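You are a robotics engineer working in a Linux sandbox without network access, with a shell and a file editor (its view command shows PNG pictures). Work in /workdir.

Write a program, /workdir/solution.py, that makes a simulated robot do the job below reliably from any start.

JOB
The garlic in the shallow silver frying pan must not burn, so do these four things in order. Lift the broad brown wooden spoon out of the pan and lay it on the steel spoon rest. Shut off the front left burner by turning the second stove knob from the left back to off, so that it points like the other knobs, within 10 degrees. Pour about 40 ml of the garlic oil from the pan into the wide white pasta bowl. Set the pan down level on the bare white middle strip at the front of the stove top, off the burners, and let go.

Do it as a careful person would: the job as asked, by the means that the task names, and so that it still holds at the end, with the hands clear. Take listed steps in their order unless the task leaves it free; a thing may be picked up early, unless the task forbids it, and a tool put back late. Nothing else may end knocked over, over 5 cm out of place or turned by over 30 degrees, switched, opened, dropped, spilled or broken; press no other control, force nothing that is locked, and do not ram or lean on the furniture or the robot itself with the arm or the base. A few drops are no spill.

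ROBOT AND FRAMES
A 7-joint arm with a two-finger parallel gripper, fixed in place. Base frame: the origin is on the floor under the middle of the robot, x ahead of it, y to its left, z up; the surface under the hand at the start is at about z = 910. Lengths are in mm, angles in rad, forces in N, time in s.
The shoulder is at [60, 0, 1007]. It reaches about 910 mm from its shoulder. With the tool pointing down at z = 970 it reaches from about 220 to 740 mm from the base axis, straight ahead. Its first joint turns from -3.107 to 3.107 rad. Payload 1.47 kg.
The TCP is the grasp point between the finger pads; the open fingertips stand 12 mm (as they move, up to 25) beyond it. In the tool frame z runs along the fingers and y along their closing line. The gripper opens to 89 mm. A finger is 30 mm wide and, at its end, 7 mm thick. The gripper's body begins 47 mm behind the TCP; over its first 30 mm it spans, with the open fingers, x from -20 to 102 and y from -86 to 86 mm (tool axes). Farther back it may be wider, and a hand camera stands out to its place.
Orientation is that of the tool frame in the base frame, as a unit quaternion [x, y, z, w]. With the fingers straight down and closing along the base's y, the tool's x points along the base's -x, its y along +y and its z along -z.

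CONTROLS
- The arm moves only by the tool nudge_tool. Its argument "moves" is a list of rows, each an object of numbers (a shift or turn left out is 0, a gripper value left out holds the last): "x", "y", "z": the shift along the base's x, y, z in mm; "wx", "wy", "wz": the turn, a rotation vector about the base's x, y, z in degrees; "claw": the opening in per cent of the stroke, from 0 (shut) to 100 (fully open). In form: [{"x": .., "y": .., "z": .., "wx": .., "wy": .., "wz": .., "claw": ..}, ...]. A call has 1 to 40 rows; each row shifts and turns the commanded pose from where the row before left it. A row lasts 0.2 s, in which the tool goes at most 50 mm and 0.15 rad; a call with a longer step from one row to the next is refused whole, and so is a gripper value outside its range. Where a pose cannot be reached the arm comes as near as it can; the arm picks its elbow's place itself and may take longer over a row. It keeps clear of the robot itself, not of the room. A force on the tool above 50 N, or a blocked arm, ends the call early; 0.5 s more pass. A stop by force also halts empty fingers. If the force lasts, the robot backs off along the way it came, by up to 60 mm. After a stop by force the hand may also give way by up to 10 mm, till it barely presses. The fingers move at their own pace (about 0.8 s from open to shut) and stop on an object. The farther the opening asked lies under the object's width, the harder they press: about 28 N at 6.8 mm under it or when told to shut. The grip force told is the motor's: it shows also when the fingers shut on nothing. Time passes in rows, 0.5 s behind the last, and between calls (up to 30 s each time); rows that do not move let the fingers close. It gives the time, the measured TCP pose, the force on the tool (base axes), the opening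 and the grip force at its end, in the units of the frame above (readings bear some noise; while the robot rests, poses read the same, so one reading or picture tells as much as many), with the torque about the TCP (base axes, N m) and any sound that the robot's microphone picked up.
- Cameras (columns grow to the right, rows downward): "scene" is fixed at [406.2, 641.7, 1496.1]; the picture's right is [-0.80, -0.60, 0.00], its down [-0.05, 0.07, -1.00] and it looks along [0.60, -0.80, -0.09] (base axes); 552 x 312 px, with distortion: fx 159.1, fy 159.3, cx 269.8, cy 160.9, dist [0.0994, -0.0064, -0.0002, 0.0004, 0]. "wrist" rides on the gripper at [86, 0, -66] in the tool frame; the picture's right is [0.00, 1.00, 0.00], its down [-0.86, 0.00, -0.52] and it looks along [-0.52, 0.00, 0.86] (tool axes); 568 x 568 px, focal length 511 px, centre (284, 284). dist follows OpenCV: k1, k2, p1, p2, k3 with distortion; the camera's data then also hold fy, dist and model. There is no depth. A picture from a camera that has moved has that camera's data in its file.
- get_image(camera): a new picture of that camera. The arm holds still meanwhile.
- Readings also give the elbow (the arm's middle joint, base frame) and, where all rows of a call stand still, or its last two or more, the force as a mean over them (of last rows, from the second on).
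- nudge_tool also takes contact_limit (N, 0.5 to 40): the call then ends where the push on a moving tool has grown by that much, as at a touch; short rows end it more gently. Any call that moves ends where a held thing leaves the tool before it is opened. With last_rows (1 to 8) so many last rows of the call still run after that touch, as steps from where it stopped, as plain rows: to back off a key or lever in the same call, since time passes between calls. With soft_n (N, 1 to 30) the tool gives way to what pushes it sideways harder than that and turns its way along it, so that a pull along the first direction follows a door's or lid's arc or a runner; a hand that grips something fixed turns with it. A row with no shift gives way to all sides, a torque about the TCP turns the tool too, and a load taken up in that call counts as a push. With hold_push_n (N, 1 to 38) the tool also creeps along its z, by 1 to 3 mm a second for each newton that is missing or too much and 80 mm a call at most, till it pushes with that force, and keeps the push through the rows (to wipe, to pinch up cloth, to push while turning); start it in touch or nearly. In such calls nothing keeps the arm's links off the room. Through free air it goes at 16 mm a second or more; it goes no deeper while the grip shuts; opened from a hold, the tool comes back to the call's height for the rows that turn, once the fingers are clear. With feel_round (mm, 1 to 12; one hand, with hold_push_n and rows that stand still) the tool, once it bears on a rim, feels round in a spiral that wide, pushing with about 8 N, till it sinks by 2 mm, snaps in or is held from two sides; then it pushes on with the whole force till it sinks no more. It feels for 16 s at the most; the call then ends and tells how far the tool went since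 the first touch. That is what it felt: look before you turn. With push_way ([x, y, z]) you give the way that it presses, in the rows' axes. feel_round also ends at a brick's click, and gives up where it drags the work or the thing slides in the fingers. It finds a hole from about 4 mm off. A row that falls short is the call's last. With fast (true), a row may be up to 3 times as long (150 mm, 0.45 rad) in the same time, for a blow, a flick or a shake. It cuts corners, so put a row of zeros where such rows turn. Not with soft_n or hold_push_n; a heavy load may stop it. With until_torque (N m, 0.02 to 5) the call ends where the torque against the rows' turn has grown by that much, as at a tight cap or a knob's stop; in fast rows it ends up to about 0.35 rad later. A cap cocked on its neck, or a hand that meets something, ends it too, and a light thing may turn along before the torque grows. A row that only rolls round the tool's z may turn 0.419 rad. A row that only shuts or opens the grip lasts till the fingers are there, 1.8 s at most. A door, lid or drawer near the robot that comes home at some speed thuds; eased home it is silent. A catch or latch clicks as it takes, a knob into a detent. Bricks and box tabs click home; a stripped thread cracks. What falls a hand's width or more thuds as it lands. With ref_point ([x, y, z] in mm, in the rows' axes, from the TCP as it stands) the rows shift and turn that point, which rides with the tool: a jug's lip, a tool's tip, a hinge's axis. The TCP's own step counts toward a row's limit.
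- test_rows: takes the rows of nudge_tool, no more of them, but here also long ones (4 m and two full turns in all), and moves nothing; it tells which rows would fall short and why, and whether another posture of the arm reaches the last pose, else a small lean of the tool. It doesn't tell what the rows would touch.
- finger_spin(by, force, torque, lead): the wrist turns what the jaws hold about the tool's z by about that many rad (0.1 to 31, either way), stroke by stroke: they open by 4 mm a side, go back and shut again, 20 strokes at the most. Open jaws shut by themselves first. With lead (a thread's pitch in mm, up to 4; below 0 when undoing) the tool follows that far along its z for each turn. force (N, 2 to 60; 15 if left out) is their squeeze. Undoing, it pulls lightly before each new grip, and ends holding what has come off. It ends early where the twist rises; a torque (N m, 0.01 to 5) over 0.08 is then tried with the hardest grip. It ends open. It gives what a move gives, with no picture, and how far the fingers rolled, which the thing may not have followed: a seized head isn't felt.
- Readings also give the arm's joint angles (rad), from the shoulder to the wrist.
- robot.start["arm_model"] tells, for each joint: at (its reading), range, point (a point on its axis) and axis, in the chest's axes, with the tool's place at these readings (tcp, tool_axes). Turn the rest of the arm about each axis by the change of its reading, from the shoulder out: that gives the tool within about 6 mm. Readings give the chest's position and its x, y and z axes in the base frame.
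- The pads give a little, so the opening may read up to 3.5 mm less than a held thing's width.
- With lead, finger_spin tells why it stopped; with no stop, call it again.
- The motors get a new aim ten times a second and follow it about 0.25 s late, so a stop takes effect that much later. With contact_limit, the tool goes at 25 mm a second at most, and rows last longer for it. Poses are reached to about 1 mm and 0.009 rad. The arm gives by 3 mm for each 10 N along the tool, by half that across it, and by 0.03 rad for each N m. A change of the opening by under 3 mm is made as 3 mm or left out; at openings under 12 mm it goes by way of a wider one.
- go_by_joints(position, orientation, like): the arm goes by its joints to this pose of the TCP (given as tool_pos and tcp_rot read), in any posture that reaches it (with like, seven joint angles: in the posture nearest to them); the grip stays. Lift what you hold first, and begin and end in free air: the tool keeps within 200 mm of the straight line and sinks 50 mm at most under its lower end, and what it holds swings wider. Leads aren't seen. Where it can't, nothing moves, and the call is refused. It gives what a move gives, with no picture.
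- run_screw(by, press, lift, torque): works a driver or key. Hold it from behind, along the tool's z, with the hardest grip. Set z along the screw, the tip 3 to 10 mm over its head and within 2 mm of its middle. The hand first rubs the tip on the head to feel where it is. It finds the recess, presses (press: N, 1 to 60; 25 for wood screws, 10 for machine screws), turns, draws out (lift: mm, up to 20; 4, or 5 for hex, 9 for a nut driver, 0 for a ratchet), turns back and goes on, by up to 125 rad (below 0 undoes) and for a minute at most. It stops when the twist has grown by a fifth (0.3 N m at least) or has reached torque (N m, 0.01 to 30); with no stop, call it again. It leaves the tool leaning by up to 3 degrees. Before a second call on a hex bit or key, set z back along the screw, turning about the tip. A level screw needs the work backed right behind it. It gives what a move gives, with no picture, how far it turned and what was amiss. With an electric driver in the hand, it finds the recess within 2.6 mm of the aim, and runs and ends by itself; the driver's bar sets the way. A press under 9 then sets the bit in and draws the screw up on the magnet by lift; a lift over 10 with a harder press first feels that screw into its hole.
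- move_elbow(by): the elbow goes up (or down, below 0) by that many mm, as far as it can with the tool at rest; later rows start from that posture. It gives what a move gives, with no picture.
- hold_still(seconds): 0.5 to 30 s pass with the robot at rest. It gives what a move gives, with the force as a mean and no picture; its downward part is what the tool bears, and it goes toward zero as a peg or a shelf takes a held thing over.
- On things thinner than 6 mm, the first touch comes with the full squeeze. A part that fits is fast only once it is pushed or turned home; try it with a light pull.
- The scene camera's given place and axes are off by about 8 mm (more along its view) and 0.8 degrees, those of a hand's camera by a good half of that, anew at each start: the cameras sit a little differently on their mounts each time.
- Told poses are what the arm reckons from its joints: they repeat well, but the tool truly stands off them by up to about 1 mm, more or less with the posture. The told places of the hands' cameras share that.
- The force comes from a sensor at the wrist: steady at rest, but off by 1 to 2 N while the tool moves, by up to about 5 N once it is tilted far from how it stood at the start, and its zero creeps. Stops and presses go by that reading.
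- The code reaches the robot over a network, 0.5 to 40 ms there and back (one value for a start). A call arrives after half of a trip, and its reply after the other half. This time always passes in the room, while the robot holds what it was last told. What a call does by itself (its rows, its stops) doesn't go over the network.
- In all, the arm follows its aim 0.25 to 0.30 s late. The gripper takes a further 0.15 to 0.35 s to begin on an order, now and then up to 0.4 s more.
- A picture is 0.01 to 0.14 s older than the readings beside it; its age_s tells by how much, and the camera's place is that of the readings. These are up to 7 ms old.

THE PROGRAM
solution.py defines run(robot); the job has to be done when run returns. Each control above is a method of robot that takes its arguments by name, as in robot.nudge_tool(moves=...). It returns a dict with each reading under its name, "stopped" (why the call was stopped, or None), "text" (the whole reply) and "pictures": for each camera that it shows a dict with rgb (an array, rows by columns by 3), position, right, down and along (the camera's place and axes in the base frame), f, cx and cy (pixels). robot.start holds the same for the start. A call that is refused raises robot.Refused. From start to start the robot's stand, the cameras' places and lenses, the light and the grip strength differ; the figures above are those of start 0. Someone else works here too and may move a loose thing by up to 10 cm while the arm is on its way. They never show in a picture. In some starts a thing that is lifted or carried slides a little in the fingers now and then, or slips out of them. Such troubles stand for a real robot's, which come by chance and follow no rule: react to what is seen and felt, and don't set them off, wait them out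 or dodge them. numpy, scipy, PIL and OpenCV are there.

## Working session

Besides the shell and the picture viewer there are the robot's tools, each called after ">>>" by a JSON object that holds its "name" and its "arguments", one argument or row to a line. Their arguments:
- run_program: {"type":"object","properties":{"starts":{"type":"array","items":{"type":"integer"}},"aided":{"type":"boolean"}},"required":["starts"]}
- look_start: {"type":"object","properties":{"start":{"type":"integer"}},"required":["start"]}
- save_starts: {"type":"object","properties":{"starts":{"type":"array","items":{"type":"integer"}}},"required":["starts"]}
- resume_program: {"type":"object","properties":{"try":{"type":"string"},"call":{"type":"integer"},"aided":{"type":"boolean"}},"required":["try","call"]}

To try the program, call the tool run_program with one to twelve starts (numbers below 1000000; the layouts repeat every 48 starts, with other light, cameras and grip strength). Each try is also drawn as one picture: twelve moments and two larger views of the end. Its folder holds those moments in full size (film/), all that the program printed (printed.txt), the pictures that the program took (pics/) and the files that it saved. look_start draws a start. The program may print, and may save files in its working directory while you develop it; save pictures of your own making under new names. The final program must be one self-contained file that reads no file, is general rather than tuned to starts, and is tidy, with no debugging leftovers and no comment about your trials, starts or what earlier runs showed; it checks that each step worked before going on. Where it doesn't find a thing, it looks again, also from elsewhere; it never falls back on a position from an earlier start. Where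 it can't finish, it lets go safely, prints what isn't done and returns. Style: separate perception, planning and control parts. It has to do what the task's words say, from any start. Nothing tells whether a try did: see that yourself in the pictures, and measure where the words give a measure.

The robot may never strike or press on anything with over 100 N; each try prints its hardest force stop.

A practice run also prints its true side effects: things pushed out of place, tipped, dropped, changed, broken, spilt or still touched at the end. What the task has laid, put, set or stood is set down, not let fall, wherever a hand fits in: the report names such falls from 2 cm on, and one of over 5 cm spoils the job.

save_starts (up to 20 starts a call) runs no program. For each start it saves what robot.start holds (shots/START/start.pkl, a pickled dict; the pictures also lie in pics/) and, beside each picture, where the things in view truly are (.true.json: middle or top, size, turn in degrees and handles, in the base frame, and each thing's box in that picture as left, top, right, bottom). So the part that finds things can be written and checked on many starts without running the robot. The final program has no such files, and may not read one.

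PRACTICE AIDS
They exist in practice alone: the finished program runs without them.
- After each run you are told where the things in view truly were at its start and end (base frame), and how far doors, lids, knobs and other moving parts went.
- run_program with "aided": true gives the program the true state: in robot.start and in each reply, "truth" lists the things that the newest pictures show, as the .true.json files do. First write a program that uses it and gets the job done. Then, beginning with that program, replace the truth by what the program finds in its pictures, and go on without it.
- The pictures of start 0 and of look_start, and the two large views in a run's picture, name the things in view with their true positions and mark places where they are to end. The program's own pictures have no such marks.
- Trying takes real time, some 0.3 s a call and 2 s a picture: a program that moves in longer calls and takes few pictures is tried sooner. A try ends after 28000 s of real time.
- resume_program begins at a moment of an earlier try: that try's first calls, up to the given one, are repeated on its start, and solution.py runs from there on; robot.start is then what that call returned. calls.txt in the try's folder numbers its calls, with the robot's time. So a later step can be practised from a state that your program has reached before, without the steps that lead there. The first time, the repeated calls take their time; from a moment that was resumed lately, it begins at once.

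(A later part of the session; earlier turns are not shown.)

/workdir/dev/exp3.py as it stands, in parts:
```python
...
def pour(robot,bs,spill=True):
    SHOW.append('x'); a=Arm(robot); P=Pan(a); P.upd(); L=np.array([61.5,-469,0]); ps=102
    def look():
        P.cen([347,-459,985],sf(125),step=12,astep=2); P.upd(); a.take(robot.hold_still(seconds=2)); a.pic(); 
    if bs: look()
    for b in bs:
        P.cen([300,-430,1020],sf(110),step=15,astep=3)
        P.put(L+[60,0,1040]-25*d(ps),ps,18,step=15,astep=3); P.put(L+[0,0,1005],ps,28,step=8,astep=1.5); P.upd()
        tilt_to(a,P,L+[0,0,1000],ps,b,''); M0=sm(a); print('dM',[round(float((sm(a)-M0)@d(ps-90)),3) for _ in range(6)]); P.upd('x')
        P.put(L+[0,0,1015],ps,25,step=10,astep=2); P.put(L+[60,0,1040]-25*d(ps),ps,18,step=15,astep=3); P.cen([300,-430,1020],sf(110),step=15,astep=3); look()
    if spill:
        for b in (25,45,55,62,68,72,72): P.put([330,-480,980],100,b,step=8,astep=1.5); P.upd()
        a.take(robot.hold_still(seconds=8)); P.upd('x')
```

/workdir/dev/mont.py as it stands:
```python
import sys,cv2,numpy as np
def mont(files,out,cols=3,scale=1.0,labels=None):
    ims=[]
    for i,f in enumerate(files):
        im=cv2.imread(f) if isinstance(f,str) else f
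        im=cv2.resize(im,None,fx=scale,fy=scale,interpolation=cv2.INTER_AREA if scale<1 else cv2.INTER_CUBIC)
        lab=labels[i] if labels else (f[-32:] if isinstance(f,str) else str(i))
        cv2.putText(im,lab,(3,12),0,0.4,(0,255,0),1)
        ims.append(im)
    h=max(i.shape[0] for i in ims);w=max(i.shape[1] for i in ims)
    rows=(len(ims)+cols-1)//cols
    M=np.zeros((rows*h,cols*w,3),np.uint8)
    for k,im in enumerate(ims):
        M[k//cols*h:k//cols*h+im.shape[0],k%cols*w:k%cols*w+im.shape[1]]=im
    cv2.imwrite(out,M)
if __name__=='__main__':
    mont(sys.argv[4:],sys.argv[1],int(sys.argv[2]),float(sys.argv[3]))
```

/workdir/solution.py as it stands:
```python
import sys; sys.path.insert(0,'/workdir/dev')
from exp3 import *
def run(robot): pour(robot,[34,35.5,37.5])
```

>>> {"name": "resume_program", "arguments": {
  "try": "030_start0",
  "call": 36,
  "aided": true
}}

```text
start 0: the program ran to its end; ended at 194 s after 68 calls; force stops 0; side effects: frying pan tipped; spilled 46 ml or g; frying pan is still touched; something was spilt; picture: runs/034_start0/film.png
truly, at the start (base frame, mm): wooden spoon middle [369.0, -452.0, 985.0], turned 147.0 degrees; spoon rest middle [252.0, -711.0, 930.0], turned -91.0 degrees; front left burner knob middle [485.0, -303.0, 838.0], turned to 90.0 degrees (shut 0.0, open 165.0); frying pan middle [408.0, -429.0, 978.0], turned 152.0 degrees; pasta bowl middle [62.0, -469.0, 956.0], turned 180.0 degrees; stove middle strip top [281.0, -435.0, 914.0], turned 180.0 degrees; burner grate middle [62.0, -472.0, 922.0], turned 180.0 degrees; stock pot lid middle [62.0, -699.0, 1094.0], turned -90.0 degrees; stock pot middle [62.0, -699.0, 1003.0], turned -90.0 degrees; burner grate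 middle [62.0, -696.0, 922.0], turned 0.0 degrees; oven knob middle [283.0, -303.0, 838.0], turned to 0.0 degrees (shut 0.0, open 265.0); burner grate middle [500.0, -472.0, 922.0], turned -180.0 degrees
truly, at the end (base frame, mm): front left burner knob middle [485.0, -303.0, 838.0], turned to -0.0 degrees (shut 0.0, open 165.0); frying pan middle [313.0, -404.0, 1201.0], turned 97.0 degrees; pasta bowl middle [62.0, -469.0, 956.0], turned -180.0 degrees; stove middle strip top [281.0, -435.0, 914.0], turned 180.0 degrees; hood light knob middle [50.0, -421.0, 1655.0], turned to 90.0 degrees (shut 0.0, open 90.0); burner grate middle [500.0, -473.0, 922.0], turned -180.0 degrees
truly, parts that move: front left burner knob turns from 0 (shut) to 165 (open) degrees: 90 at the start, -0 to 90 on the way, -0 at the end; oven knob turns from 0 (shut) to 265 (open) degrees: 0 at the start, 0 to 0 on the way, 0 at the end; back left burner knob turns from 0 (shut) to 165 (open) degrees: 0 at the start, 0 to 0 on the way, 0 at the end; front right burner knob turns from 0 (shut) to 165 (open) degrees: 0 at the start, 0 to 0 on the way, 0 at the end; hood light knob turns from 0 (shut) to 90 (open) degrees: 90 at the start, 90 to 90 on the way, 90 at the end
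dM [-0.012, 0.005, 0.006, 0.001, -0.007, -0.01]
x t=94 w=36.0 g=27.0 o=[  33. -335. 1038.] yaw=102.0 pitch=33.9/34 tcp=[213.5  -6.6  65. ] roll=30.0 cl=68 j3=0.01 
dM [-0.003, -0.008, -0.019, -0.017, -0.024, -0.018]
x t=123 w=35.6 g=25.9 o=[  33. -336. 1041.] yaw=102.0 pitch=35.6/35 tcp=[213.5  -6.7  65. ] roll=29.6 cl=70 j3=-0.01 
dM [0.002, 0.019, -0.0, -0.002, -0.008, -0.011]
x t=152 w=35.2 g=24.3 o=[  33. -337. 1045.] yaw=102.0 pitch=37.6/37 tcp=[214.   -8.1  64.8] roll=28.8 cl=77 j3=-0.03 
x t=194 w=10.0 g=27.9 o=[ 314. -413. 1091.] yaw=97.0 pitch=61.7/61 tcp=[222.2  -5.8  66.3] roll=-8.8 cl=85 j3=0.02
```

```bash
cd /workdir; python3 dev/mont.py /tmp/m.png 2 1 runs/034_start0/pics/*wrist.png
```

```text
(no output)
```

View /tmp/m.png

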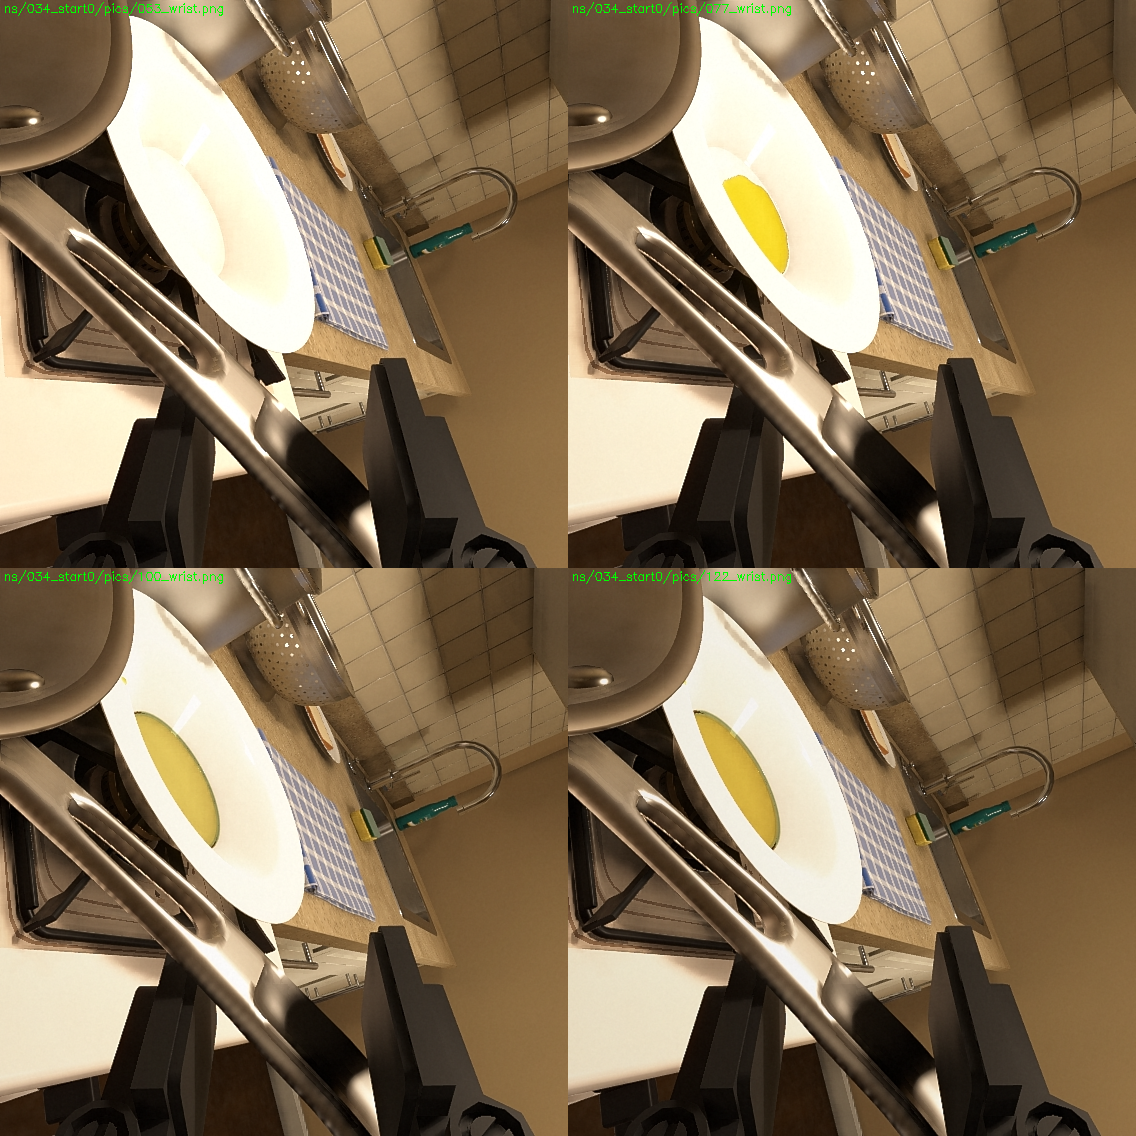

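```bash
cd /workdir; grep get_image runs/034_start0/calls.txt | tr '\n' ';'; sed -i 's/pour(robot,\[34,35.5,37.5\])/pour(robot,[39.5])/' solution.py; sed -i 's/    if bs: look()/    pass/' dev/exp3.py
```

```text
39 75.3 s get_image;58 105.6 s get_image;77 134.4 s get_image;96 163.8 s get_image;
```

>>> {"name": "resume_program", "arguments": {
  "try": "034_start0",
  "call": 96,
  "aided": true
}}

```text
start 0: the program ran to its end; ended at 224 s after 27 calls; force stops 0; side effects: frying pan tipped; spilled 33 ml or g; frying pan is still touched; something was spilt; picture: runs/035_start0/film.png
truly, at the start (base frame, mm): wooden spoon middle [369.0, -452.0, 985.0], turned 147.0 degrees; spoon rest middle [252.0, -711.0, 930.0], turned -91.0 degrees; front left burner knob middle [485.0, -303.0, 838.0], turned to 90.0 degrees (shut 0.0, open 165.0); frying pan middle [408.0, -429.0, 978.0], turned 152.0 degrees; pasta bowl middle [62.0, -469.0, 956.0], turned 180.0 degrees; stove middle strip top [281.0, -435.0, 914.0], turned 180.0 degrees; burner grate middle [62.0, -472.0, 922.0], turned 180.0 degrees; stock pot lid middle [62.0, -699.0, 1094.0], turned -90.0 degrees; stock pot middle [62.0, -699.0, 1003.0], turned -90.0 degrees; burner grate middle [62.0, -696.0, 922.0], turned 0.0 degrees; oven knob middle [283.0, -303.0, 838.0], turned to 0.0 degrees (shut 0.0, open 265.0); burner grate middle [500.0, -472.0, 922.0], turned -180.0 degrees
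truly, at the end (base frame, mm): front left burner knob middle [485.0, -303.0, 838.0], turned to -0.0 degrees (shut 0.0, open 165.0); frying pan middle [314.0, -414.0, 1201.0], turned 96.0 degrees; pasta bowl middle [62.0, -469.0, 956.0], turned -180.0 degrees; stove middle strip top [281.0, -435.0, 914.0], turned 180.0 degrees; hood light knob middle [50.0, -421.0, 1655.0], turned to 90.0 degrees (shut 0.0, open 90.0); burner grate middle [500.0, -473.0, 922.0], turned -180.0 degrees
truly, parts that move: front left burner knob turns from 0 (shut) to 165 (open) degrees: 90 at the start, -0 to 90 on the way, -0 at the end; oven knob turns from 0 (shut) to 265 (open) degrees: 0 at the start, 0 to 0 on the way, 0 at the end; back left burner knob turns from 0 (shut) to 165 (open) degrees: 0 at the start, 0 to 0 on the way, 0 at the end; front right burner knob turns from 0 (shut) to 165 (open) degrees: 0 at the start, 0 to 0 on the way, 0 at the end; hood light knob turns from 0 (shut) to 90 (open) degrees: 90 at the start, 90 to 90 on the way, 90 at the end
dM [-0.011, -0.01, -0.002, -0.01, -0.017, -0.02]
x t=182 w=34.8 g=23.6 o=[  33. -337. 1050.] yaw=102.0 pitch=39.8/39 tcp=[213.4  -8.5  64.8] roll=28.2 cl=83 j3=-0.04 
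x t=224 w=10.4 g=22.1 o=[ 315. -426. 1091.] yaw=96.0 pitch=60.2/60 tcp=[221.8  -5.9  66.4] roll=-9.0 cl=87 j3=-0.62
```

```bash
cd /workdir; sed -i 's/pour(robot,\[39.5\])/pour(robot,[42])/' solution.py
```

```text
(no output)
```

>>> {"name": "resume_program", "arguments": {
  "try": "034_start0",
  "call": 96,
  "aided": true
}}

```text
start 0: the program ran to its end; ended at 227 s after 27 calls; force stops 0; side effects: frying pan tipped; spilled 26 ml or g; frying pan is still touched; something was spilt; picture: runs/036_start0/film.png
truly, at the start (base frame, mm): wooden spoon middle [369.0, -452.0, 985.0], turned 147.0 degrees; spoon rest middle [252.0, -711.0, 930.0], turned -91.0 degrees; front left burner knob middle [485.0, -303.0, 838.0], turned to 90.0 degrees (shut 0.0, open 165.0); frying pan middle [408.0, -429.0, 978.0], turned 152.0 degrees; pasta bowl middle [62.0, -469.0, 956.0], turned 180.0 degrees; stove middle strip top [281.0, -435.0, 914.0], turned 180.0 degrees; burner grate middle [62.0, -472.0, 922.0], turned 180.0 degrees; stock pot lid middle [62.0, -699.0, 1094.0], turned -90.0 degrees; stock pot middle [62.0, -699.0, 1003.0], turned -90.0 degrees; burner grate middle [62.0, -696.0, 922.0], turned 0.0 degrees; oven knob middle [283.0, -303.0, 838.0], turned to 0.0 degrees (shut 0.0, open 265.0); burner grate middle [500.0, -472.0, 922.0], turned -180.0 degrees
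truly, at the end (base frame, mm): front left burner knob middle [485.0, -303.0, 838.0], turned to -0.0 degrees (shut 0.0, open 165.0); frying pan middle [313.0, -413.0, 1203.0], turned 96.0 degrees; pasta bowl middle [62.0, -469.0, 956.0], turned -180.0 degrees; stove middle strip top [281.0, -435.0, 914.0], turned 180.0 degrees; hood light knob middle [50.0, -421.0, 1655.0], turned to 90.0 degrees (shut 0.0, open 90.0); burner grate middle [500.0, -473.0, 922.0], turned -180.0 degrees
truly, parts that move: front left burner knob turns from 0 (shut) to 165 (open) degrees: 90 at the start, -0 to 90 on the way, -0 at the end; oven knob turns from 0 (shut) to 265 (open) degrees: 0 at the start, 0 to 0 on the way, 0 at the end; front right burner knob turns from 0 (shut) to 165 (open) degrees: 0 at the start, 0 to 0 on the way, 0 at the end; back left burner knob turns from 0 (shut) to 165 (open) degrees: 0 at the start, 0 to 0 on the way, 0 at the end; hood light knob turns from 0 (shut) to 90 (open) degrees: 90 at the start, 90 to 90 on the way, 90 at the end
dM [0.0, -0.005, -0.005, 0.002, 0.001, -0.002]
x t=184 w=32.0 g=22.6 o=[  35. -347. 1058.] yaw=102.0 pitch=40.3/40 tcp=[214.6  -8.3  65.4] roll=25.6 cl=88 j3=-0.07 
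x t=227 w=10.0 g=27.6 o=[ 314. -427. 1093.] yaw=96.0 pitch=59.3/59 tcp=[222.1  -6.1  66.2] roll=-9.0 cl=86 j3=-0.28
```

```bash
cd /workdir; sed -i 's/pour(robot,\[42\])/pour(robot,[46])/' solution.py
```

```text
(no output)
```

>>> {"name": "resume_program", "arguments": {
  "try": "034_start0",
  "call": 96,
  "aided": true
}}

```text
start 0: the program ran to its end; ended at 228 s after 27 calls; force stops 0; side effects: frying pan tipped; spilled 13 ml or g; frying pan is still touched; something was spilt; picture: runs/037_start0/film.png
truly, at the start (base frame, mm): wooden spoon middle [369.0, -452.0, 985.0], turned 147.0 degrees; spoon rest middle [252.0, -711.0, 930.0], turned -91.0 degrees; front left burner knob middle [485.0, -303.0, 838.0], turned to 90.0 degrees (shut 0.0, open 165.0); frying pan middle [408.0, -429.0, 978.0], turned 152.0 degrees; pasta bowl middle [62.0, -469.0, 956.0], turned 180.0 degrees; stove middle strip top [281.0, -435.0, 914.0], turned 180.0 degrees; burner grate middle [62.0, -472.0, 922.0], turned 180.0 degrees; stock pot lid middle [62.0, -699.0, 1094.0], turned -90.0 degrees; stock pot middle [62.0, -699.0, 1003.0], turned -90.0 degrees; burner grate middle [62.0, -696.0, 922.0], turned 0.0 degrees; oven knob middle [283.0, -303.0, 838.0], turned to 0.0 degrees (shut 0.0, open 265.0); burner grate middle [500.0, -472.0, 922.0], turned -180.0 degrees
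truly, at the end (base frame, mm): front left burner knob middle [485.0, -303.0, 838.0], turned to -0.0 degrees (shut 0.0, open 165.0); frying pan middle [312.0, -405.0, 1200.0], turned 97.0 degrees; pasta bowl middle [62.0, -469.0, 956.0], turned -180.0 degrees; stove middle strip top [281.0, -435.0, 914.0], turned 180.0 degrees; hood light knob middle [50.0, -421.0, 1655.0], turned to 90.0 degrees (shut 0.0, open 90.0); burner grate middle [500.0, -473.0, 922.0], turned -180.0 degrees
truly, parts that move: front left burner knob turns from 0 (shut) to 165 (open) degrees: 90 at the start, -0 to 90 on the way, -0 at the end; oven knob turns from 0 (shut) to 265 (open) degrees: 0 at the start, 0 to 0 on the way, 0 at the end; front right burner knob turns from 0 (shut) to 165 (open) degrees: 0 at the start, 0 to 0 on the way, 0 at the end; back left burner knob turns from 0 (shut) to 165 (open) degrees: 0 at the start, 0 to 0 on the way, 0 at the end; hood light knob turns from 0 (shut) to 90 (open) degrees: 90 at the start, 90 to 90 on the way, 90 at the end; back right burner knob turns from 0 (shut) to 165 (open) degrees: 0 at the start, 0 to 0 on the way, 0 at the end
dM [0.001, -0.009, -0.009, -0.007, 0.004, -0.009]
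x t=185 w=29.6 g=22.7 o=[  35. -346. 1066.] yaw=102.0 pitch=45.6/45 tcp=[216.2  -7.1  65.8] roll=22.5 cl=89 j3=-0.12 
x t=228 w=10.0 g=27.8 o=[ 313. -414. 1090.] yaw=97.0 pitch=62.1/62 tcp=[222.8  -5.7  66.7] roll=-8.9 cl=86 j3=-0.08
```

```bash
cd /workdir; sed -i 's/pour(robot,\[46\])/pour(robot,[])/' solution.py
```

```text
(no output)
```

>>> {"name": "resume_program", "arguments": {
  "try": "034_start0",
  "call": 77,
  "aided": true
}}

```text
start 0: the program ran to its end; ended at 164 s after 8 calls; force stops 0; side effects: frying pan tipped; spilled 56 ml or g; frying pan is still touched; something was spilt; picture: runs/038_start0/film.png
truly, at the start (base frame, mm): wooden spoon middle [369.0, -452.0, 985.0], turned 147.0 degrees; spoon rest middle [252.0, -711.0, 930.0], turned -91.0 degrees; front left burner knob middle [485.0, -303.0, 838.0], turned to 90.0 degrees (shut 0.0, open 165.0); frying pan middle [408.0, -429.0, 978.0], turned 152.0 degrees; pasta bowl middle [62.0, -469.0, 956.0], turned 180.0 degrees; stove middle strip top [281.0, -435.0, 914.0], turned 180.0 degrees; burner grate middle [62.0, -472.0, 922.0], turned 180.0 degrees; stock pot lid middle [62.0, -699.0, 1094.0], turned -90.0 degrees; stock pot middle [62.0, -699.0, 1003.0], turned -90.0 degrees; burner grate middle [62.0, -696.0, 922.0], turned 0.0 degrees; oven knob middle [283.0, -303.0, 838.0], turned to 0.0 degrees (shut 0.0, open 265.0); burner grate middle [500.0, -472.0, 922.0], turned -180.0 degrees
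truly, at the end (base frame, mm): front left burner knob middle [485.0, -303.0, 838.0], turned to -0.0 degrees (shut 0.0, open 165.0); frying pan middle [312.0, -408.0, 1199.0], turned 97.0 degrees; pasta bowl middle [62.0, -469.0, 956.0], turned -180.0 degrees; stove middle strip top [281.0, -435.0, 914.0], turned 180.0 degrees; hood light knob middle [50.0, -421.0, 1655.0], turned to 90.0 degrees (shut 0.0, open 90.0); burner grate middle [500.0, -473.0, 922.0], turned -180.0 degrees
truly, parts that move: front left burner knob turns from 0 (shut) to 165 (open) degrees: 90 at the start, -0 to 90 on the way, -0 at the end; oven knob turns from 0 (shut) to 265 (open) degrees: 0 at the start, 0 to 0 on the way, 0 at the end; back left burner knob turns from 0 (shut) to 165 (open) degrees: 0 at the start, 0 to 0 on the way, 0 at the end; front right burner knob turns from 0 (shut) to 165 (open) degrees: 0 at the start, 0 to 0 on the way, 0 at the end; hood light knob turns from 0 (shut) to 90 (open) degrees: 90 at the start, 90 to 90 on the way, 90 at the end
x t=164 w=10.0 g=27.7 o=[ 313. -417. 1089.] yaw=97.0 pitch=61.6/61 tcp=[221.   -6.4  66.4] roll=-9.0 cl=85 j3=-0.70
```

>>> {"name": "resume_program", "arguments": {
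  "try": "034_start0",
  "call": 58,
  "aided": true
}}

```text
start 0: the program ran to its end; ended at 136 s after 8 calls; force stops 0; side effects: frying pan tipped; spilled 66 ml or g; frying pan is still touched; something was spilt; picture: runs/039_start0/film.png
truly, at the start (base frame, mm): wooden spoon middle [369.0, -452.0, 985.0], turned 147.0 degrees; spoon rest middle [252.0, -711.0, 930.0], turned -91.0 degrees; front left burner knob middle [485.0, -303.0, 838.0], turned to 90.0 degrees (shut 0.0, open 165.0); frying pan middle [408.0, -429.0, 978.0], turned 152.0 degrees; pasta bowl middle [62.0, -469.0, 956.0], turned 180.0 degrees; stove middle strip top [281.0, -435.0, 914.0], turned 180.0 degrees; burner grate middle [62.0, -472.0, 922.0], turned 180.0 degrees; stock pot lid middle [62.0, -699.0, 1094.0], turned -90.0 degrees; stock pot middle [62.0, -699.0, 1003.0], turned -90.0 degrees; burner grate middle [62.0, -696.0, 922.0], turned 0.0 degrees; oven knob middle [283.0, -303.0, 838.0], turned to 0.0 degrees (shut 0.0, open 265.0); burner grate middle [500.0, -472.0, 922.0], turned -180.0 degrees
truly, at the end (base frame, mm): front left burner knob middle [485.0, -303.0, 838.0], turned to -0.0 degrees (shut 0.0, open 165.0); frying pan middle [311.0, -415.0, 1200.0], turned 95.0 degrees; pasta bowl middle [62.0, -469.0, 956.0], turned 180.0 degrees; stove middle strip top [281.0, -435.0, 914.0], turned 180.0 degrees; hood light knob middle [50.0, -421.0, 1655.0], turned to 90.0 degrees (shut 0.0, open 90.0); burner grate middle [500.0, -473.0, 922.0], turned -180.0 degrees
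truly, parts that move: front left burner knob turns from 0 (shut) to 165 (open) degrees: 90 at the start, -0 to 90 on the way, -0 at the end; oven knob turns from 0 (shut) to 265 (open) degrees: 0 at the start, 0 to 0 on the way, 0 at the end; back left burner knob turns from 0 (shut) to 165 (open) degrees: 0 at the start, 0 to 0 on the way, 0 at the end; front right burner knob turns from 0 (shut) to 165 (open) degrees: 0 at the start, 0 to 0 on the way, 0 at the end; hood light knob turns from 0 (shut) to 90 (open) degrees: 90 at the start, 90 to 90 on the way, 90 at the end
x t=136 w=10.0 g=27.2 o=[ 312. -430. 1090.] yaw=95.0 pitch=58.9/58 tcp=[221.7  -6.5  66. ] roll=-8.8 cl=85 j3=-0.59
```

```bash
cd /workdir; ls; ls dev; wc -l dev/*.py; cat dev/lib.py
```

```text
dev
pics
runs
shots
solution.py
start0
__pycache__
aided1.py
ba.py
exp2.py
exp3.py
exp_grip.py
geo.py
kin.py
lib.py
m1.py
m2.py
m3.py
m4.py
mont.py
t1.py
t2.py
t3.py
t4.py
tab.py
   83 dev/aided1.py
   29 dev/ba.py
   31 dev/exp2.py
   19 dev/exp3.py
   32 dev/exp_grip.py
   56 dev/geo.py
   40 dev/kin.py
   76 dev/lib.py
   13 dev/m1.py
   23 dev/m2.py
   23 dev/m3.py
   11 dev/m4.py
   17 dev/mont.py
   21 dev/t1.py
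   36 dev/t2.py
   50 dev/t3.py
   15 dev/t4.py
   11 dev/tab.py
  586 total
import numpy as np, time, pickle
from scipy.spatial.transform import Rotation as Rot
def unit(v):
    v=np.asarray(v,float); return v/np.linalg.norm(v)
def frame(z,x):
    z=unit(z); x=np.asarray(x,float); x=unit(x-z*(x@z)); return np.column_stack([x,np.cross(z,x),z])
def rot(axis,deg): return Rot.from_rotvec(unit(axis)*np.radians(deg)).as_matrix()
CAM=np.array([86,0,-66.]); CAMR=np.column_stack([[0,1,0],unit([-0.856,0,-0.517]),unit([-0.517,0,0.856])])
def campose(eye,target,down):
    a=unit(np.array(target,float)-eye); d=np.array(down,float); d=unit(d-a*(d@a)); r=np.cross(d,a)
    R=np.column_stack([r,d,a])@CAMR.T
    return np.array(eye,float)-R@CAM,R
class Arm:
    def __init__(s,robot):
        s.r=robot; s.take(robot.start)
    def take(s,r):
        s.last=r; s.p=np.array(r['tool_pos'],float); s.R=Rot.from_quat(r['tcp_rot']).as_matrix(); return r
    def rows(s,p,R,step=40,astep=7,p0=None,R0=None):
        p0=s.p if p0 is None else p0; R0=s.R if R0 is None else R0
        d=np.array(p,float)-p0; w=np.degrees(Rot.from_matrix(R@R0.T).as_rotvec())
        n=int(max(1,np.ceil(np.linalg.norm(d)/step),np.ceil(np.linalg.norm(w)/astep)))
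        return [dict(zip(('x','y','z','wx','wy','wz'),map(float,np.r_[d,w]/n))) for _ in range(n)]
    def go(s,p=None,R=None,step=40,astep=7,claw=None,tag='',**kw):
        p=s.p if p is None else np.array(p,float); R=s.R if R is None else R
        rows=s.rows(p,R,step,astep)
        if claw is not None: rows[0]['claw']=claw
        for i in range(0,len(rows),40):
            r=s.take(s.r.nudge_tool(moves=rows[i:i+40],**kw))
            if r['stopped']: break
        s.say(tag,p,R); return r
    def say(s,tag,p=None,R=None):
        r=s.last
        e='' if p is None else f"err {np.round(s.p-p,1)} {np.degrees(Rot.from_matrix(s.R@R.T).magnitude()):.1f}"
        print(f"{tag} t={r['t']:.1f} p={np.round(s.p,1)} {e} F={r['ft_force']} M={r['moment']} w={r['gripper_width']} g={r['grip_force']} q={np.round(r['joint angles'],2)} stop={r['stopped']}")
    def claw(s,c,tag='claw'):
        r=s.take(s.r.nudge_tool(moves=[{'claw':c}])); s.say(tag); return r
    def pic(s,cam='wrist'):
        return s.r.get_image(camera=cam)['pictures'][cam]
    def look(s,eye,target,down,tag='look'):
        p,R=campose(np.array(eye,float),target,down); s.go(p,R,tag=tag); return s.pic()
def jgo(a,p,R,like=None,tag='jgo'):
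    kw={} if like is None else dict(like=[float(x) for x in like])
    try:
        a.take(a.r.go_by_joints(position=[float(x) for x in p],orientation=[float(x) for x in Rot.from_matrix(R).as_quat()],**kw))
    except a.r.Refused as e:
        print(tag,'refused',e); return False
    a.say(tag,np.array(p,float),R); return True
def d(yaw,el=0): 
    y,e=np.radians([yaw,el]); return np.array([np.cos(y)*np.cos(e),np.sin(y)*np.cos(e),np.sin(e)])
def pitched(yaw,pitch):
    "tool points away from direction yaw, down by pitch; camera on top/far side"
    return frame(-d(yaw,pitch),d(yaw,pitch+90))
def orbit(a,t,yaw,el,dist,tag='o'):
    t=np.array(t,float); eye=t+dist*d(yaw,el)
    return a.look(eye,t,d(yaw,el-90),tag=f'{tag} {yaw} {el}')
def truth(r,*names):
    for t in r.get('truth',[]):
        if any(n in t['name'] for n in names): print('   ',{k:v for k,v in t.items() if k not in('box',)})
def tget(a,name,cam='wrist'):
    r=a.r.get_image(camera=cam)
    for t in r.get('truth',[]):
        if t['name']==name: return t
def hookR(psi,gam,th,sl=18,flip=False):
    U=d(psi,sl); Vv=d(psi-90); N=d(psi,sl+90); g,t=np.radians([gam,th])
    z=-(np.sin(g)*Vv+np.cos(g)*U); x0=np.sin(g)*U-np.cos(g)*Vv
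    x=np.cos(t)*x0-np.sin(t)*N
    return frame(z,-x if flip else x)
def sf(yaw,tilt=0,roll=0): return rot(d(yaw),-roll)@np.column_stack([d(yaw,tilt),d(yaw+90),d(yaw,tilt+90)])
def panpose(a,tag='pan'):
    t=[t for t in a.last.get('truth',[]) if t['name']=='frying pan']
    if not t: print('no pan'); return
    t=t[0]; c=np.array(t['centre']); h=np.array(t['handles'][0])-c
    pitch=np.degrees(np.arcsin(h[2]/np.linalg.norm(h)))-10.9
    S=sf(t['yaw'],pitch); o=c-S@[101.5,0,44]
    print(f"  {tag} o={o.round(0)} yaw={t['yaw']} pitch={pitch:.1f} tilt={t['tilt']} tcp in pan={(S.T@(a.p-o)).round(1)}")
    return o,S
```

```bash
cd /workdir; cat dev/aided1.py; cat dev/exp2.py; cat dev/exp_grip.py | head -40
```

```text
import sys; sys.path.insert(0,'/workdir/dev')
from exp2 import *
SHOW+=['lift','pour']
NAMES=('wooden spoon','spoon rest','frying pan','pasta bowl')
class MArm(Arm):
    prev={}; held=None; inh=None; n=0
    def T(s,name): return [t for t in s.last['truth'] if t['name']==name][0]
    def say(s,*k): pass
    def take(s,r):
        p0=getattr(s,'p',None); super().take(r); s.n+=1
        if r.get('stopped') and not any(x in r['stopped'] for x in('force on the tool ch','torque grew')): print(f"[{s.n} {s.ph}] STOP {r['stopped'][:110]}")
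        if 'sound' in r.get('text','').lower(): print(f'[{s.n} {s.ph}]',[l for l in r['text'].split('\n') if 'sound' in l.lower()])
        for nm in NAMES:
            t=s.T(nm); c=np.array(t['centre'])
            if nm==s.held:
                h=s.R.T@(c-s.p)
                if s.inh is not None and np.linalg.norm(h-s.inh)>4: print(f"[{s.n} {s.ph}] t={r['t']:.0f} SLIDE {nm} {(h-s.inh).round(0)} w={r['gripper_width']} g={r['grip_force']}"); s.inh=h
                if s.inh is None: s.inh=h
            elif nm in s.prev and np.linalg.norm(c-s.prev[nm][0])>4:
                print(f"[{s.n} {s.ph}] t={r['t']:.0f} MOVED {nm} by {c-s.prev[nm][0]} yaw {t['yaw']-s.prev[nm][1]} tcp dist {np.linalg.norm(p0-s.prev[nm][0]):.0f}->{np.linalg.norm(s.p-s.prev[nm][0]):.0f}")
            s.prev[nm]=(c,t['yaw'])
        return r
    def goto(s,p=None,R=None,**k):
        for _ in range(3):
            r=s.go(p,R,**k)
            if not r['stopped']: break
        return r
def run(robot):
    MArm.ph='start'; MArm.prev={}; a=MArm(robot)
    sh=np.array(a.T('stove middle strip')['top'])-[281,-435,914]
    jgo(a,sh*0.5+[250,-400,1180],pitched(120,80),like=[-1.1,-0.3,0,1.7,0,1.3,0]); a.claw(38)
    a.ph='spoon'
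    def spoon():
        t=a.T('wooden spoon'); S=sf(t['yaw'],t['tilt']); return np.array(t['centre'])+S[:,1]*-4.5,S,t
    for dz in (100,50,15,0):
        o,S,t=spoon(); R=pitched(t['yaw'],65); n=S[:,2]
        p=o+S[:,0]*110+n*(15*abs(np.cos(np.radians(65-t['tilt'])))-10)-R[:,2]*24.5
        a.go(p+n*dz,R,**(dict(step=3,contact_limit=3) if dz==0 else {}))
    a.claw(0); print('spoon w',a.last['gripper_width'],'g',a.last['grip_force']); a.held='wooden spoon'; a.inh=None; a.take(a.last)
    def put(tip,yaw,tilt,**k):
        o,S,t=spoon(); tipT=a.R.T@(o-S[:,0]*152.5-a.p); ST=a.R.T@S
        R=sf(yaw,tilt)@ST.T; return a.go(np.array(tip)-R@tipT,R,**k)
    a.go(a.p+[0,0,65],step=15); a.ph='carry spoon'
    def rest(s,z):
        t=a.T('spoon rest'); c=np.array(t['centre'])+d(t['yaw'])*(s-122); c[2]=z; return c,t['yaw']+180
    if a.last['gripper_width']<5: print('LOST'); return
    put(*rest(-20,1005),18,step=25,astep=5); put(*rest(-10,975),18,step=25); put(*rest(120,960),16,step=20); put(*rest(245,945),12,step=20)
    if a.last['gripper_width']<5: print('LOST'); return
    put(*rest(252,945),4,step=10,astep=2); put(*rest(252,925),4,step=2,contact_limit=2.5); a.held=None
    a.ph='laid'; a.claw(45); a.go(a.p-a.R[:,2]*80); t=a.T('wooden spoon'); print('spoon',np.array(t['centre'])-sh,t['yaw'],t['tilt'])
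    a.go(sh+[330,-330,1150],pitched(100,50))
    a.ph='knob'; K=np.array([485,-276,838])+sh; R=frame([0,-1,0],[1,0,0])
    jgo(a,K+[0,110,120],R,like=[-0.1,0,0,2.2,-1.6,1.4,0]); pass
    a.go(K+[0,60,0],claw=30); a.go(K+[0,26,0]); a.go(K,step=3,contact_limit=5); a.claw(0)
    a.go(None,rot([0,-1,0],95)@a.R,astep=4,until_torque=0.4); print('knob',a.T('front left burner knob')['now'],'t',a.last['t'])
    a.claw(35); a.go(a.p+[0,100,0]); a.go(a.p+[0,0,150])
    a.ph='pan'; P=Pan(a); u,gam,roll=213,75,33
    for dz in (150,70,30,0):
        t=a.T('frying pan'); psi=t['yaw']; o=np.array(t['centre'])-sf(psi)@[101.5,0,44]
        G=o+sf(psi)@[u,0,(bot(u-24)+top(u+24))/2]-gripR(psi,gam,0)[:,2]*7; R=gripR(psi,gam,roll-12)
        if dz==150: jgo(a,G-R[:,2]*120+[0,0,30],R,like=[-0.8,-0.3,0.4,2.6,-1.6,1.4,1.2]); a.claw(60)
        else: a.go(G-R[:,2]*dz+[0,0,3],R,**(dict(step=10,contact_limit=5) if dz==0 else {}))
    a.go(G,gripR(psi,gam,roll),astep=3); a.claw(0); a.held='frying pan'; a.inh=None; a.take(a.last); a.ph='lift'
    a.go(a.p+[0,0,15],step=3); P.upd('lift'); z0=G[2]
    P.cen(o+[0,12,80],sf(psi),step=8,astep=1); a.ph='carry'
    P.cen(sh+[300,-440,1024],sf(105),step=10,astep=2); P.upd('look')
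    if a.last['gripper_width']<5: print('LOST'); return
    L=np.array(a.T('pasta bowl')['centre'])*[1,1,0]; a.ph='pour'; ps=102
    P.put(L+[60,0,1045]-25*d(ps),ps,18,step=15,astep=3)
    L=np.array(a.T('pasta bowl')['centre'])*[1,1,0]
    for b in (30,41): P.put(L+[0,0,1010],ps,b,step=8,astep=1.5)
    a.take(robot.hold_still(seconds=3)); P.upd('pour',True)
    P.put(L+[0,0,1020],ps,25,step=10,astep=2); P.put(L+[60,0,1045]-25*d(ps),ps,18,step=15,astep=3); a.ph='back'
    P.cen(sh+[300,-440,1024],sf(105),step=15,astep=3); P.upd('look')
    if a.last['gripper_width']<5: print('LOST'); return
    a.ph='down'; ps=118; C=sh+[281,-398,914]
    P.cen(C+[25,5,85],sf(ps),step=10,astep=2); P.cen(C+[25,5,35],sf(ps),step=8,astep=2); P.upd('low',False); P.cen(C+[0,0,25],sf(ps),step=6,astep=2);  P.cen(C+[0,0,5],sf(ps),step=4,astep=2)
    a.take(robot.hold_still(seconds=0.5)); M0=np.linalg.norm(a.last['moment']); 
    for i in range(8):
        a.take(robot.nudge_tool(moves=[{'z':-2},{'z':0},{'z':0}])); M=np.linalg.norm(a.last['moment']); pass
        if M<M0-0.25: break
    P.upd('touch',True); a.held=None; a.ph='release'; w=a.last['gripper_width']
    a.claw((w+2)/0.89); a.claw((w+16)/0.89); a.go(a.p-a.R[:,2]*70,step=10); P.upd('end',True)
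import sys; sys.path.insert(0,'/workdir/dev')
from exp_grip import *
import t3
SHOW=[]
def gripR(psi,gam,roll):
    return hookR(psi,gam,roll+15,sl=15,flip=True)
class Pan:
    def __init__(s,a):
        s.a=a; a.say=lambda *k:None
    def upd(s,tag='',keep=False):
        a=s.a; t=[t for t in a.last.get('truth',[]) if t['name']=='frying pan'][0]
        c=np.array(t['centre']); h=np.array(t['handles'][0])-c
        pitch=np.degrees(np.arcsin(h[2]/np.linalg.norm(h)))-10.9
        S=sf(t['yaw'],pitch); o=c-S@[101.5,0,44]
        if not keep: s.oT=a.R.T@(o-a.p); s.ST=a.R.T@S
        x=S.T@a.R[:,0]; q=np.array(a.last['joint angles'])
        if tag in SHOW or not SHOW: print(f"{tag} t={a.last['t']:.0f} w={a.last['gripper_width']} g={a.last['grip_force']} o={o.round(0)} yaw={t['yaw']} pitch={pitch:.1f}/{t['tilt']} tcp={(S.T@(a.p-o)).round(1)} roll={np.degrees(np.arctan2(x[2],-x[0])):.1f} cl={t3.clear(q,o,S):.0f} j3={q[2]:.2f} {a.last['stopped'] or ''}")
    def cen(s,c,S,**k):
        R=S@s.ST.T; return s.a.go(np.array(c)-R@s.oT,R,**k)
    def put(s,lip,yaw,tilt,**k):
        S=sf(yaw,tilt); return s.cen(np.array(lip)-S@[-135,0,46],S,**k)
def pick(a,u=213,gam=75,roll=33,j3=0.4,zc=7):
    P=Pan(a); H=lambda r: gripR(152,gam,r)
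    G=np.array([497,-477,934.])+sf(152)@[u,0,(bot(u-24)+top(u+24))/2]-H(0)[:,2]*zc
    R=H(roll-12)
    jgo(a,G-R[:,2]*70+[0,0,3],R,like=[-0.4-j3,-0.3,j3,2.6,-1.6,1.4,1.2]); a.claw(60)
    a.go(G+[0,0,3],R,step=10,contact_limit=5); P.upd('in')
    a.go(G,H(roll),astep=3); a.claw(0); P.upd('shut')
    a.go(a.p+[0,0,15],step=3); P.upd('lift')
    P.cen([497,-465,1024],sf(152),step=8,astep=1); P.upd('up')
    return P
import sys; sys.path.insert(0,'/workdir/dev')
from lib import *
bot=lambda u: np.interp(u,[140,187,225,270,330],[39.8,55.6,62.3,70.4,78])
top=lambda u: np.interp(u,[140,153,189,230,295,330],[44.6,49.2,61.9,72.8,83.8,88])
def exp(robot,u1,u2,gam,zc,under=3.5,tilts=(20,30,35,40,44,48,52,56,60)):
    a=Arm(robot); say=a.say
    a.say=lambda tag,p=None,R=None: print(f"{tag} t={a.last['t']} w={a.last['gripper_width']} g={a.last['grip_force']} e={np.linalg.norm(a.p-p) if p is not None else 0:.1f} {a.last['stopped'] or ''}",end=' ')
    D=np.array([u2-u1,top(u2)-bot(u1)]); w=np.sqrt(D@D-900); sl=np.degrees(np.arctan2(D[1],D[0])); th=np.degrees(np.arctan2(w,30))
    H=lambda th: hookR(152,gam,th,sl=sl,flip=True)
    G=np.array([497,-477,934.])+sf(152)@[(u1+u2)/2,0,(bot(u1)+top(u2))/2]-H(th)[:,2]*zc
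    print('w',w,'sl',sl,'th',th)
    R=H(th-14)
    a.go(G-R[:,2]*60+[0,0,3],R,claw=(w+8)/0.89)
    a.go(G+[0,0,3],R,step=10,tag='in',contact_limit=5); panpose(a)
    a.go(G,H(th),astep=3,tag='twist'); a.claw(max(0,w-under)/0.89); panpose(a)
    a.go(G+[0,0,20],H(th+2),step=3,astep=1,tag='lift'); panpose(a)
    a.go(G+[0,0,70],step=6,astep=1,tag='lift'); a.take(robot.hold_still(seconds=2)); a.pic()
    o,S=panpose(a)
    oT=a.R.T@(o-a.p); ST=a.R.T@S
    def cen(c,S,**k):
        R=S@ST.T; return a.go(np.array(c)-R@oT,R,**k)
    def put(lip,yaw,tilt,**k):
        S=sf(yaw,tilt); return cen(np.array(lip)-S@[-135,0,46],S,**k)
    cen([300,-400,1005],sf(100),step=8,astep=2); panpose(a)
    L=np.array([61.5,-469,0])+10*d(70)
    put(L+[0,0,1050],70,0,step=8,astep=2); panpose(a)
    for b in tilts:
        if put(L+[0,0,1015],70,b,step=5,astep=1)['stopped']: return
        a.take(robot.hold_still(seconds=1)); panpose(a)
        if a.last['grip_force']<3: return
    put(L+[0,0,1050],70,0,step=8,astep=2); panpose(a)
    cen([310,-450,1015],sf(115),step=12,astep=3); a.pic(); panpose(a)
```

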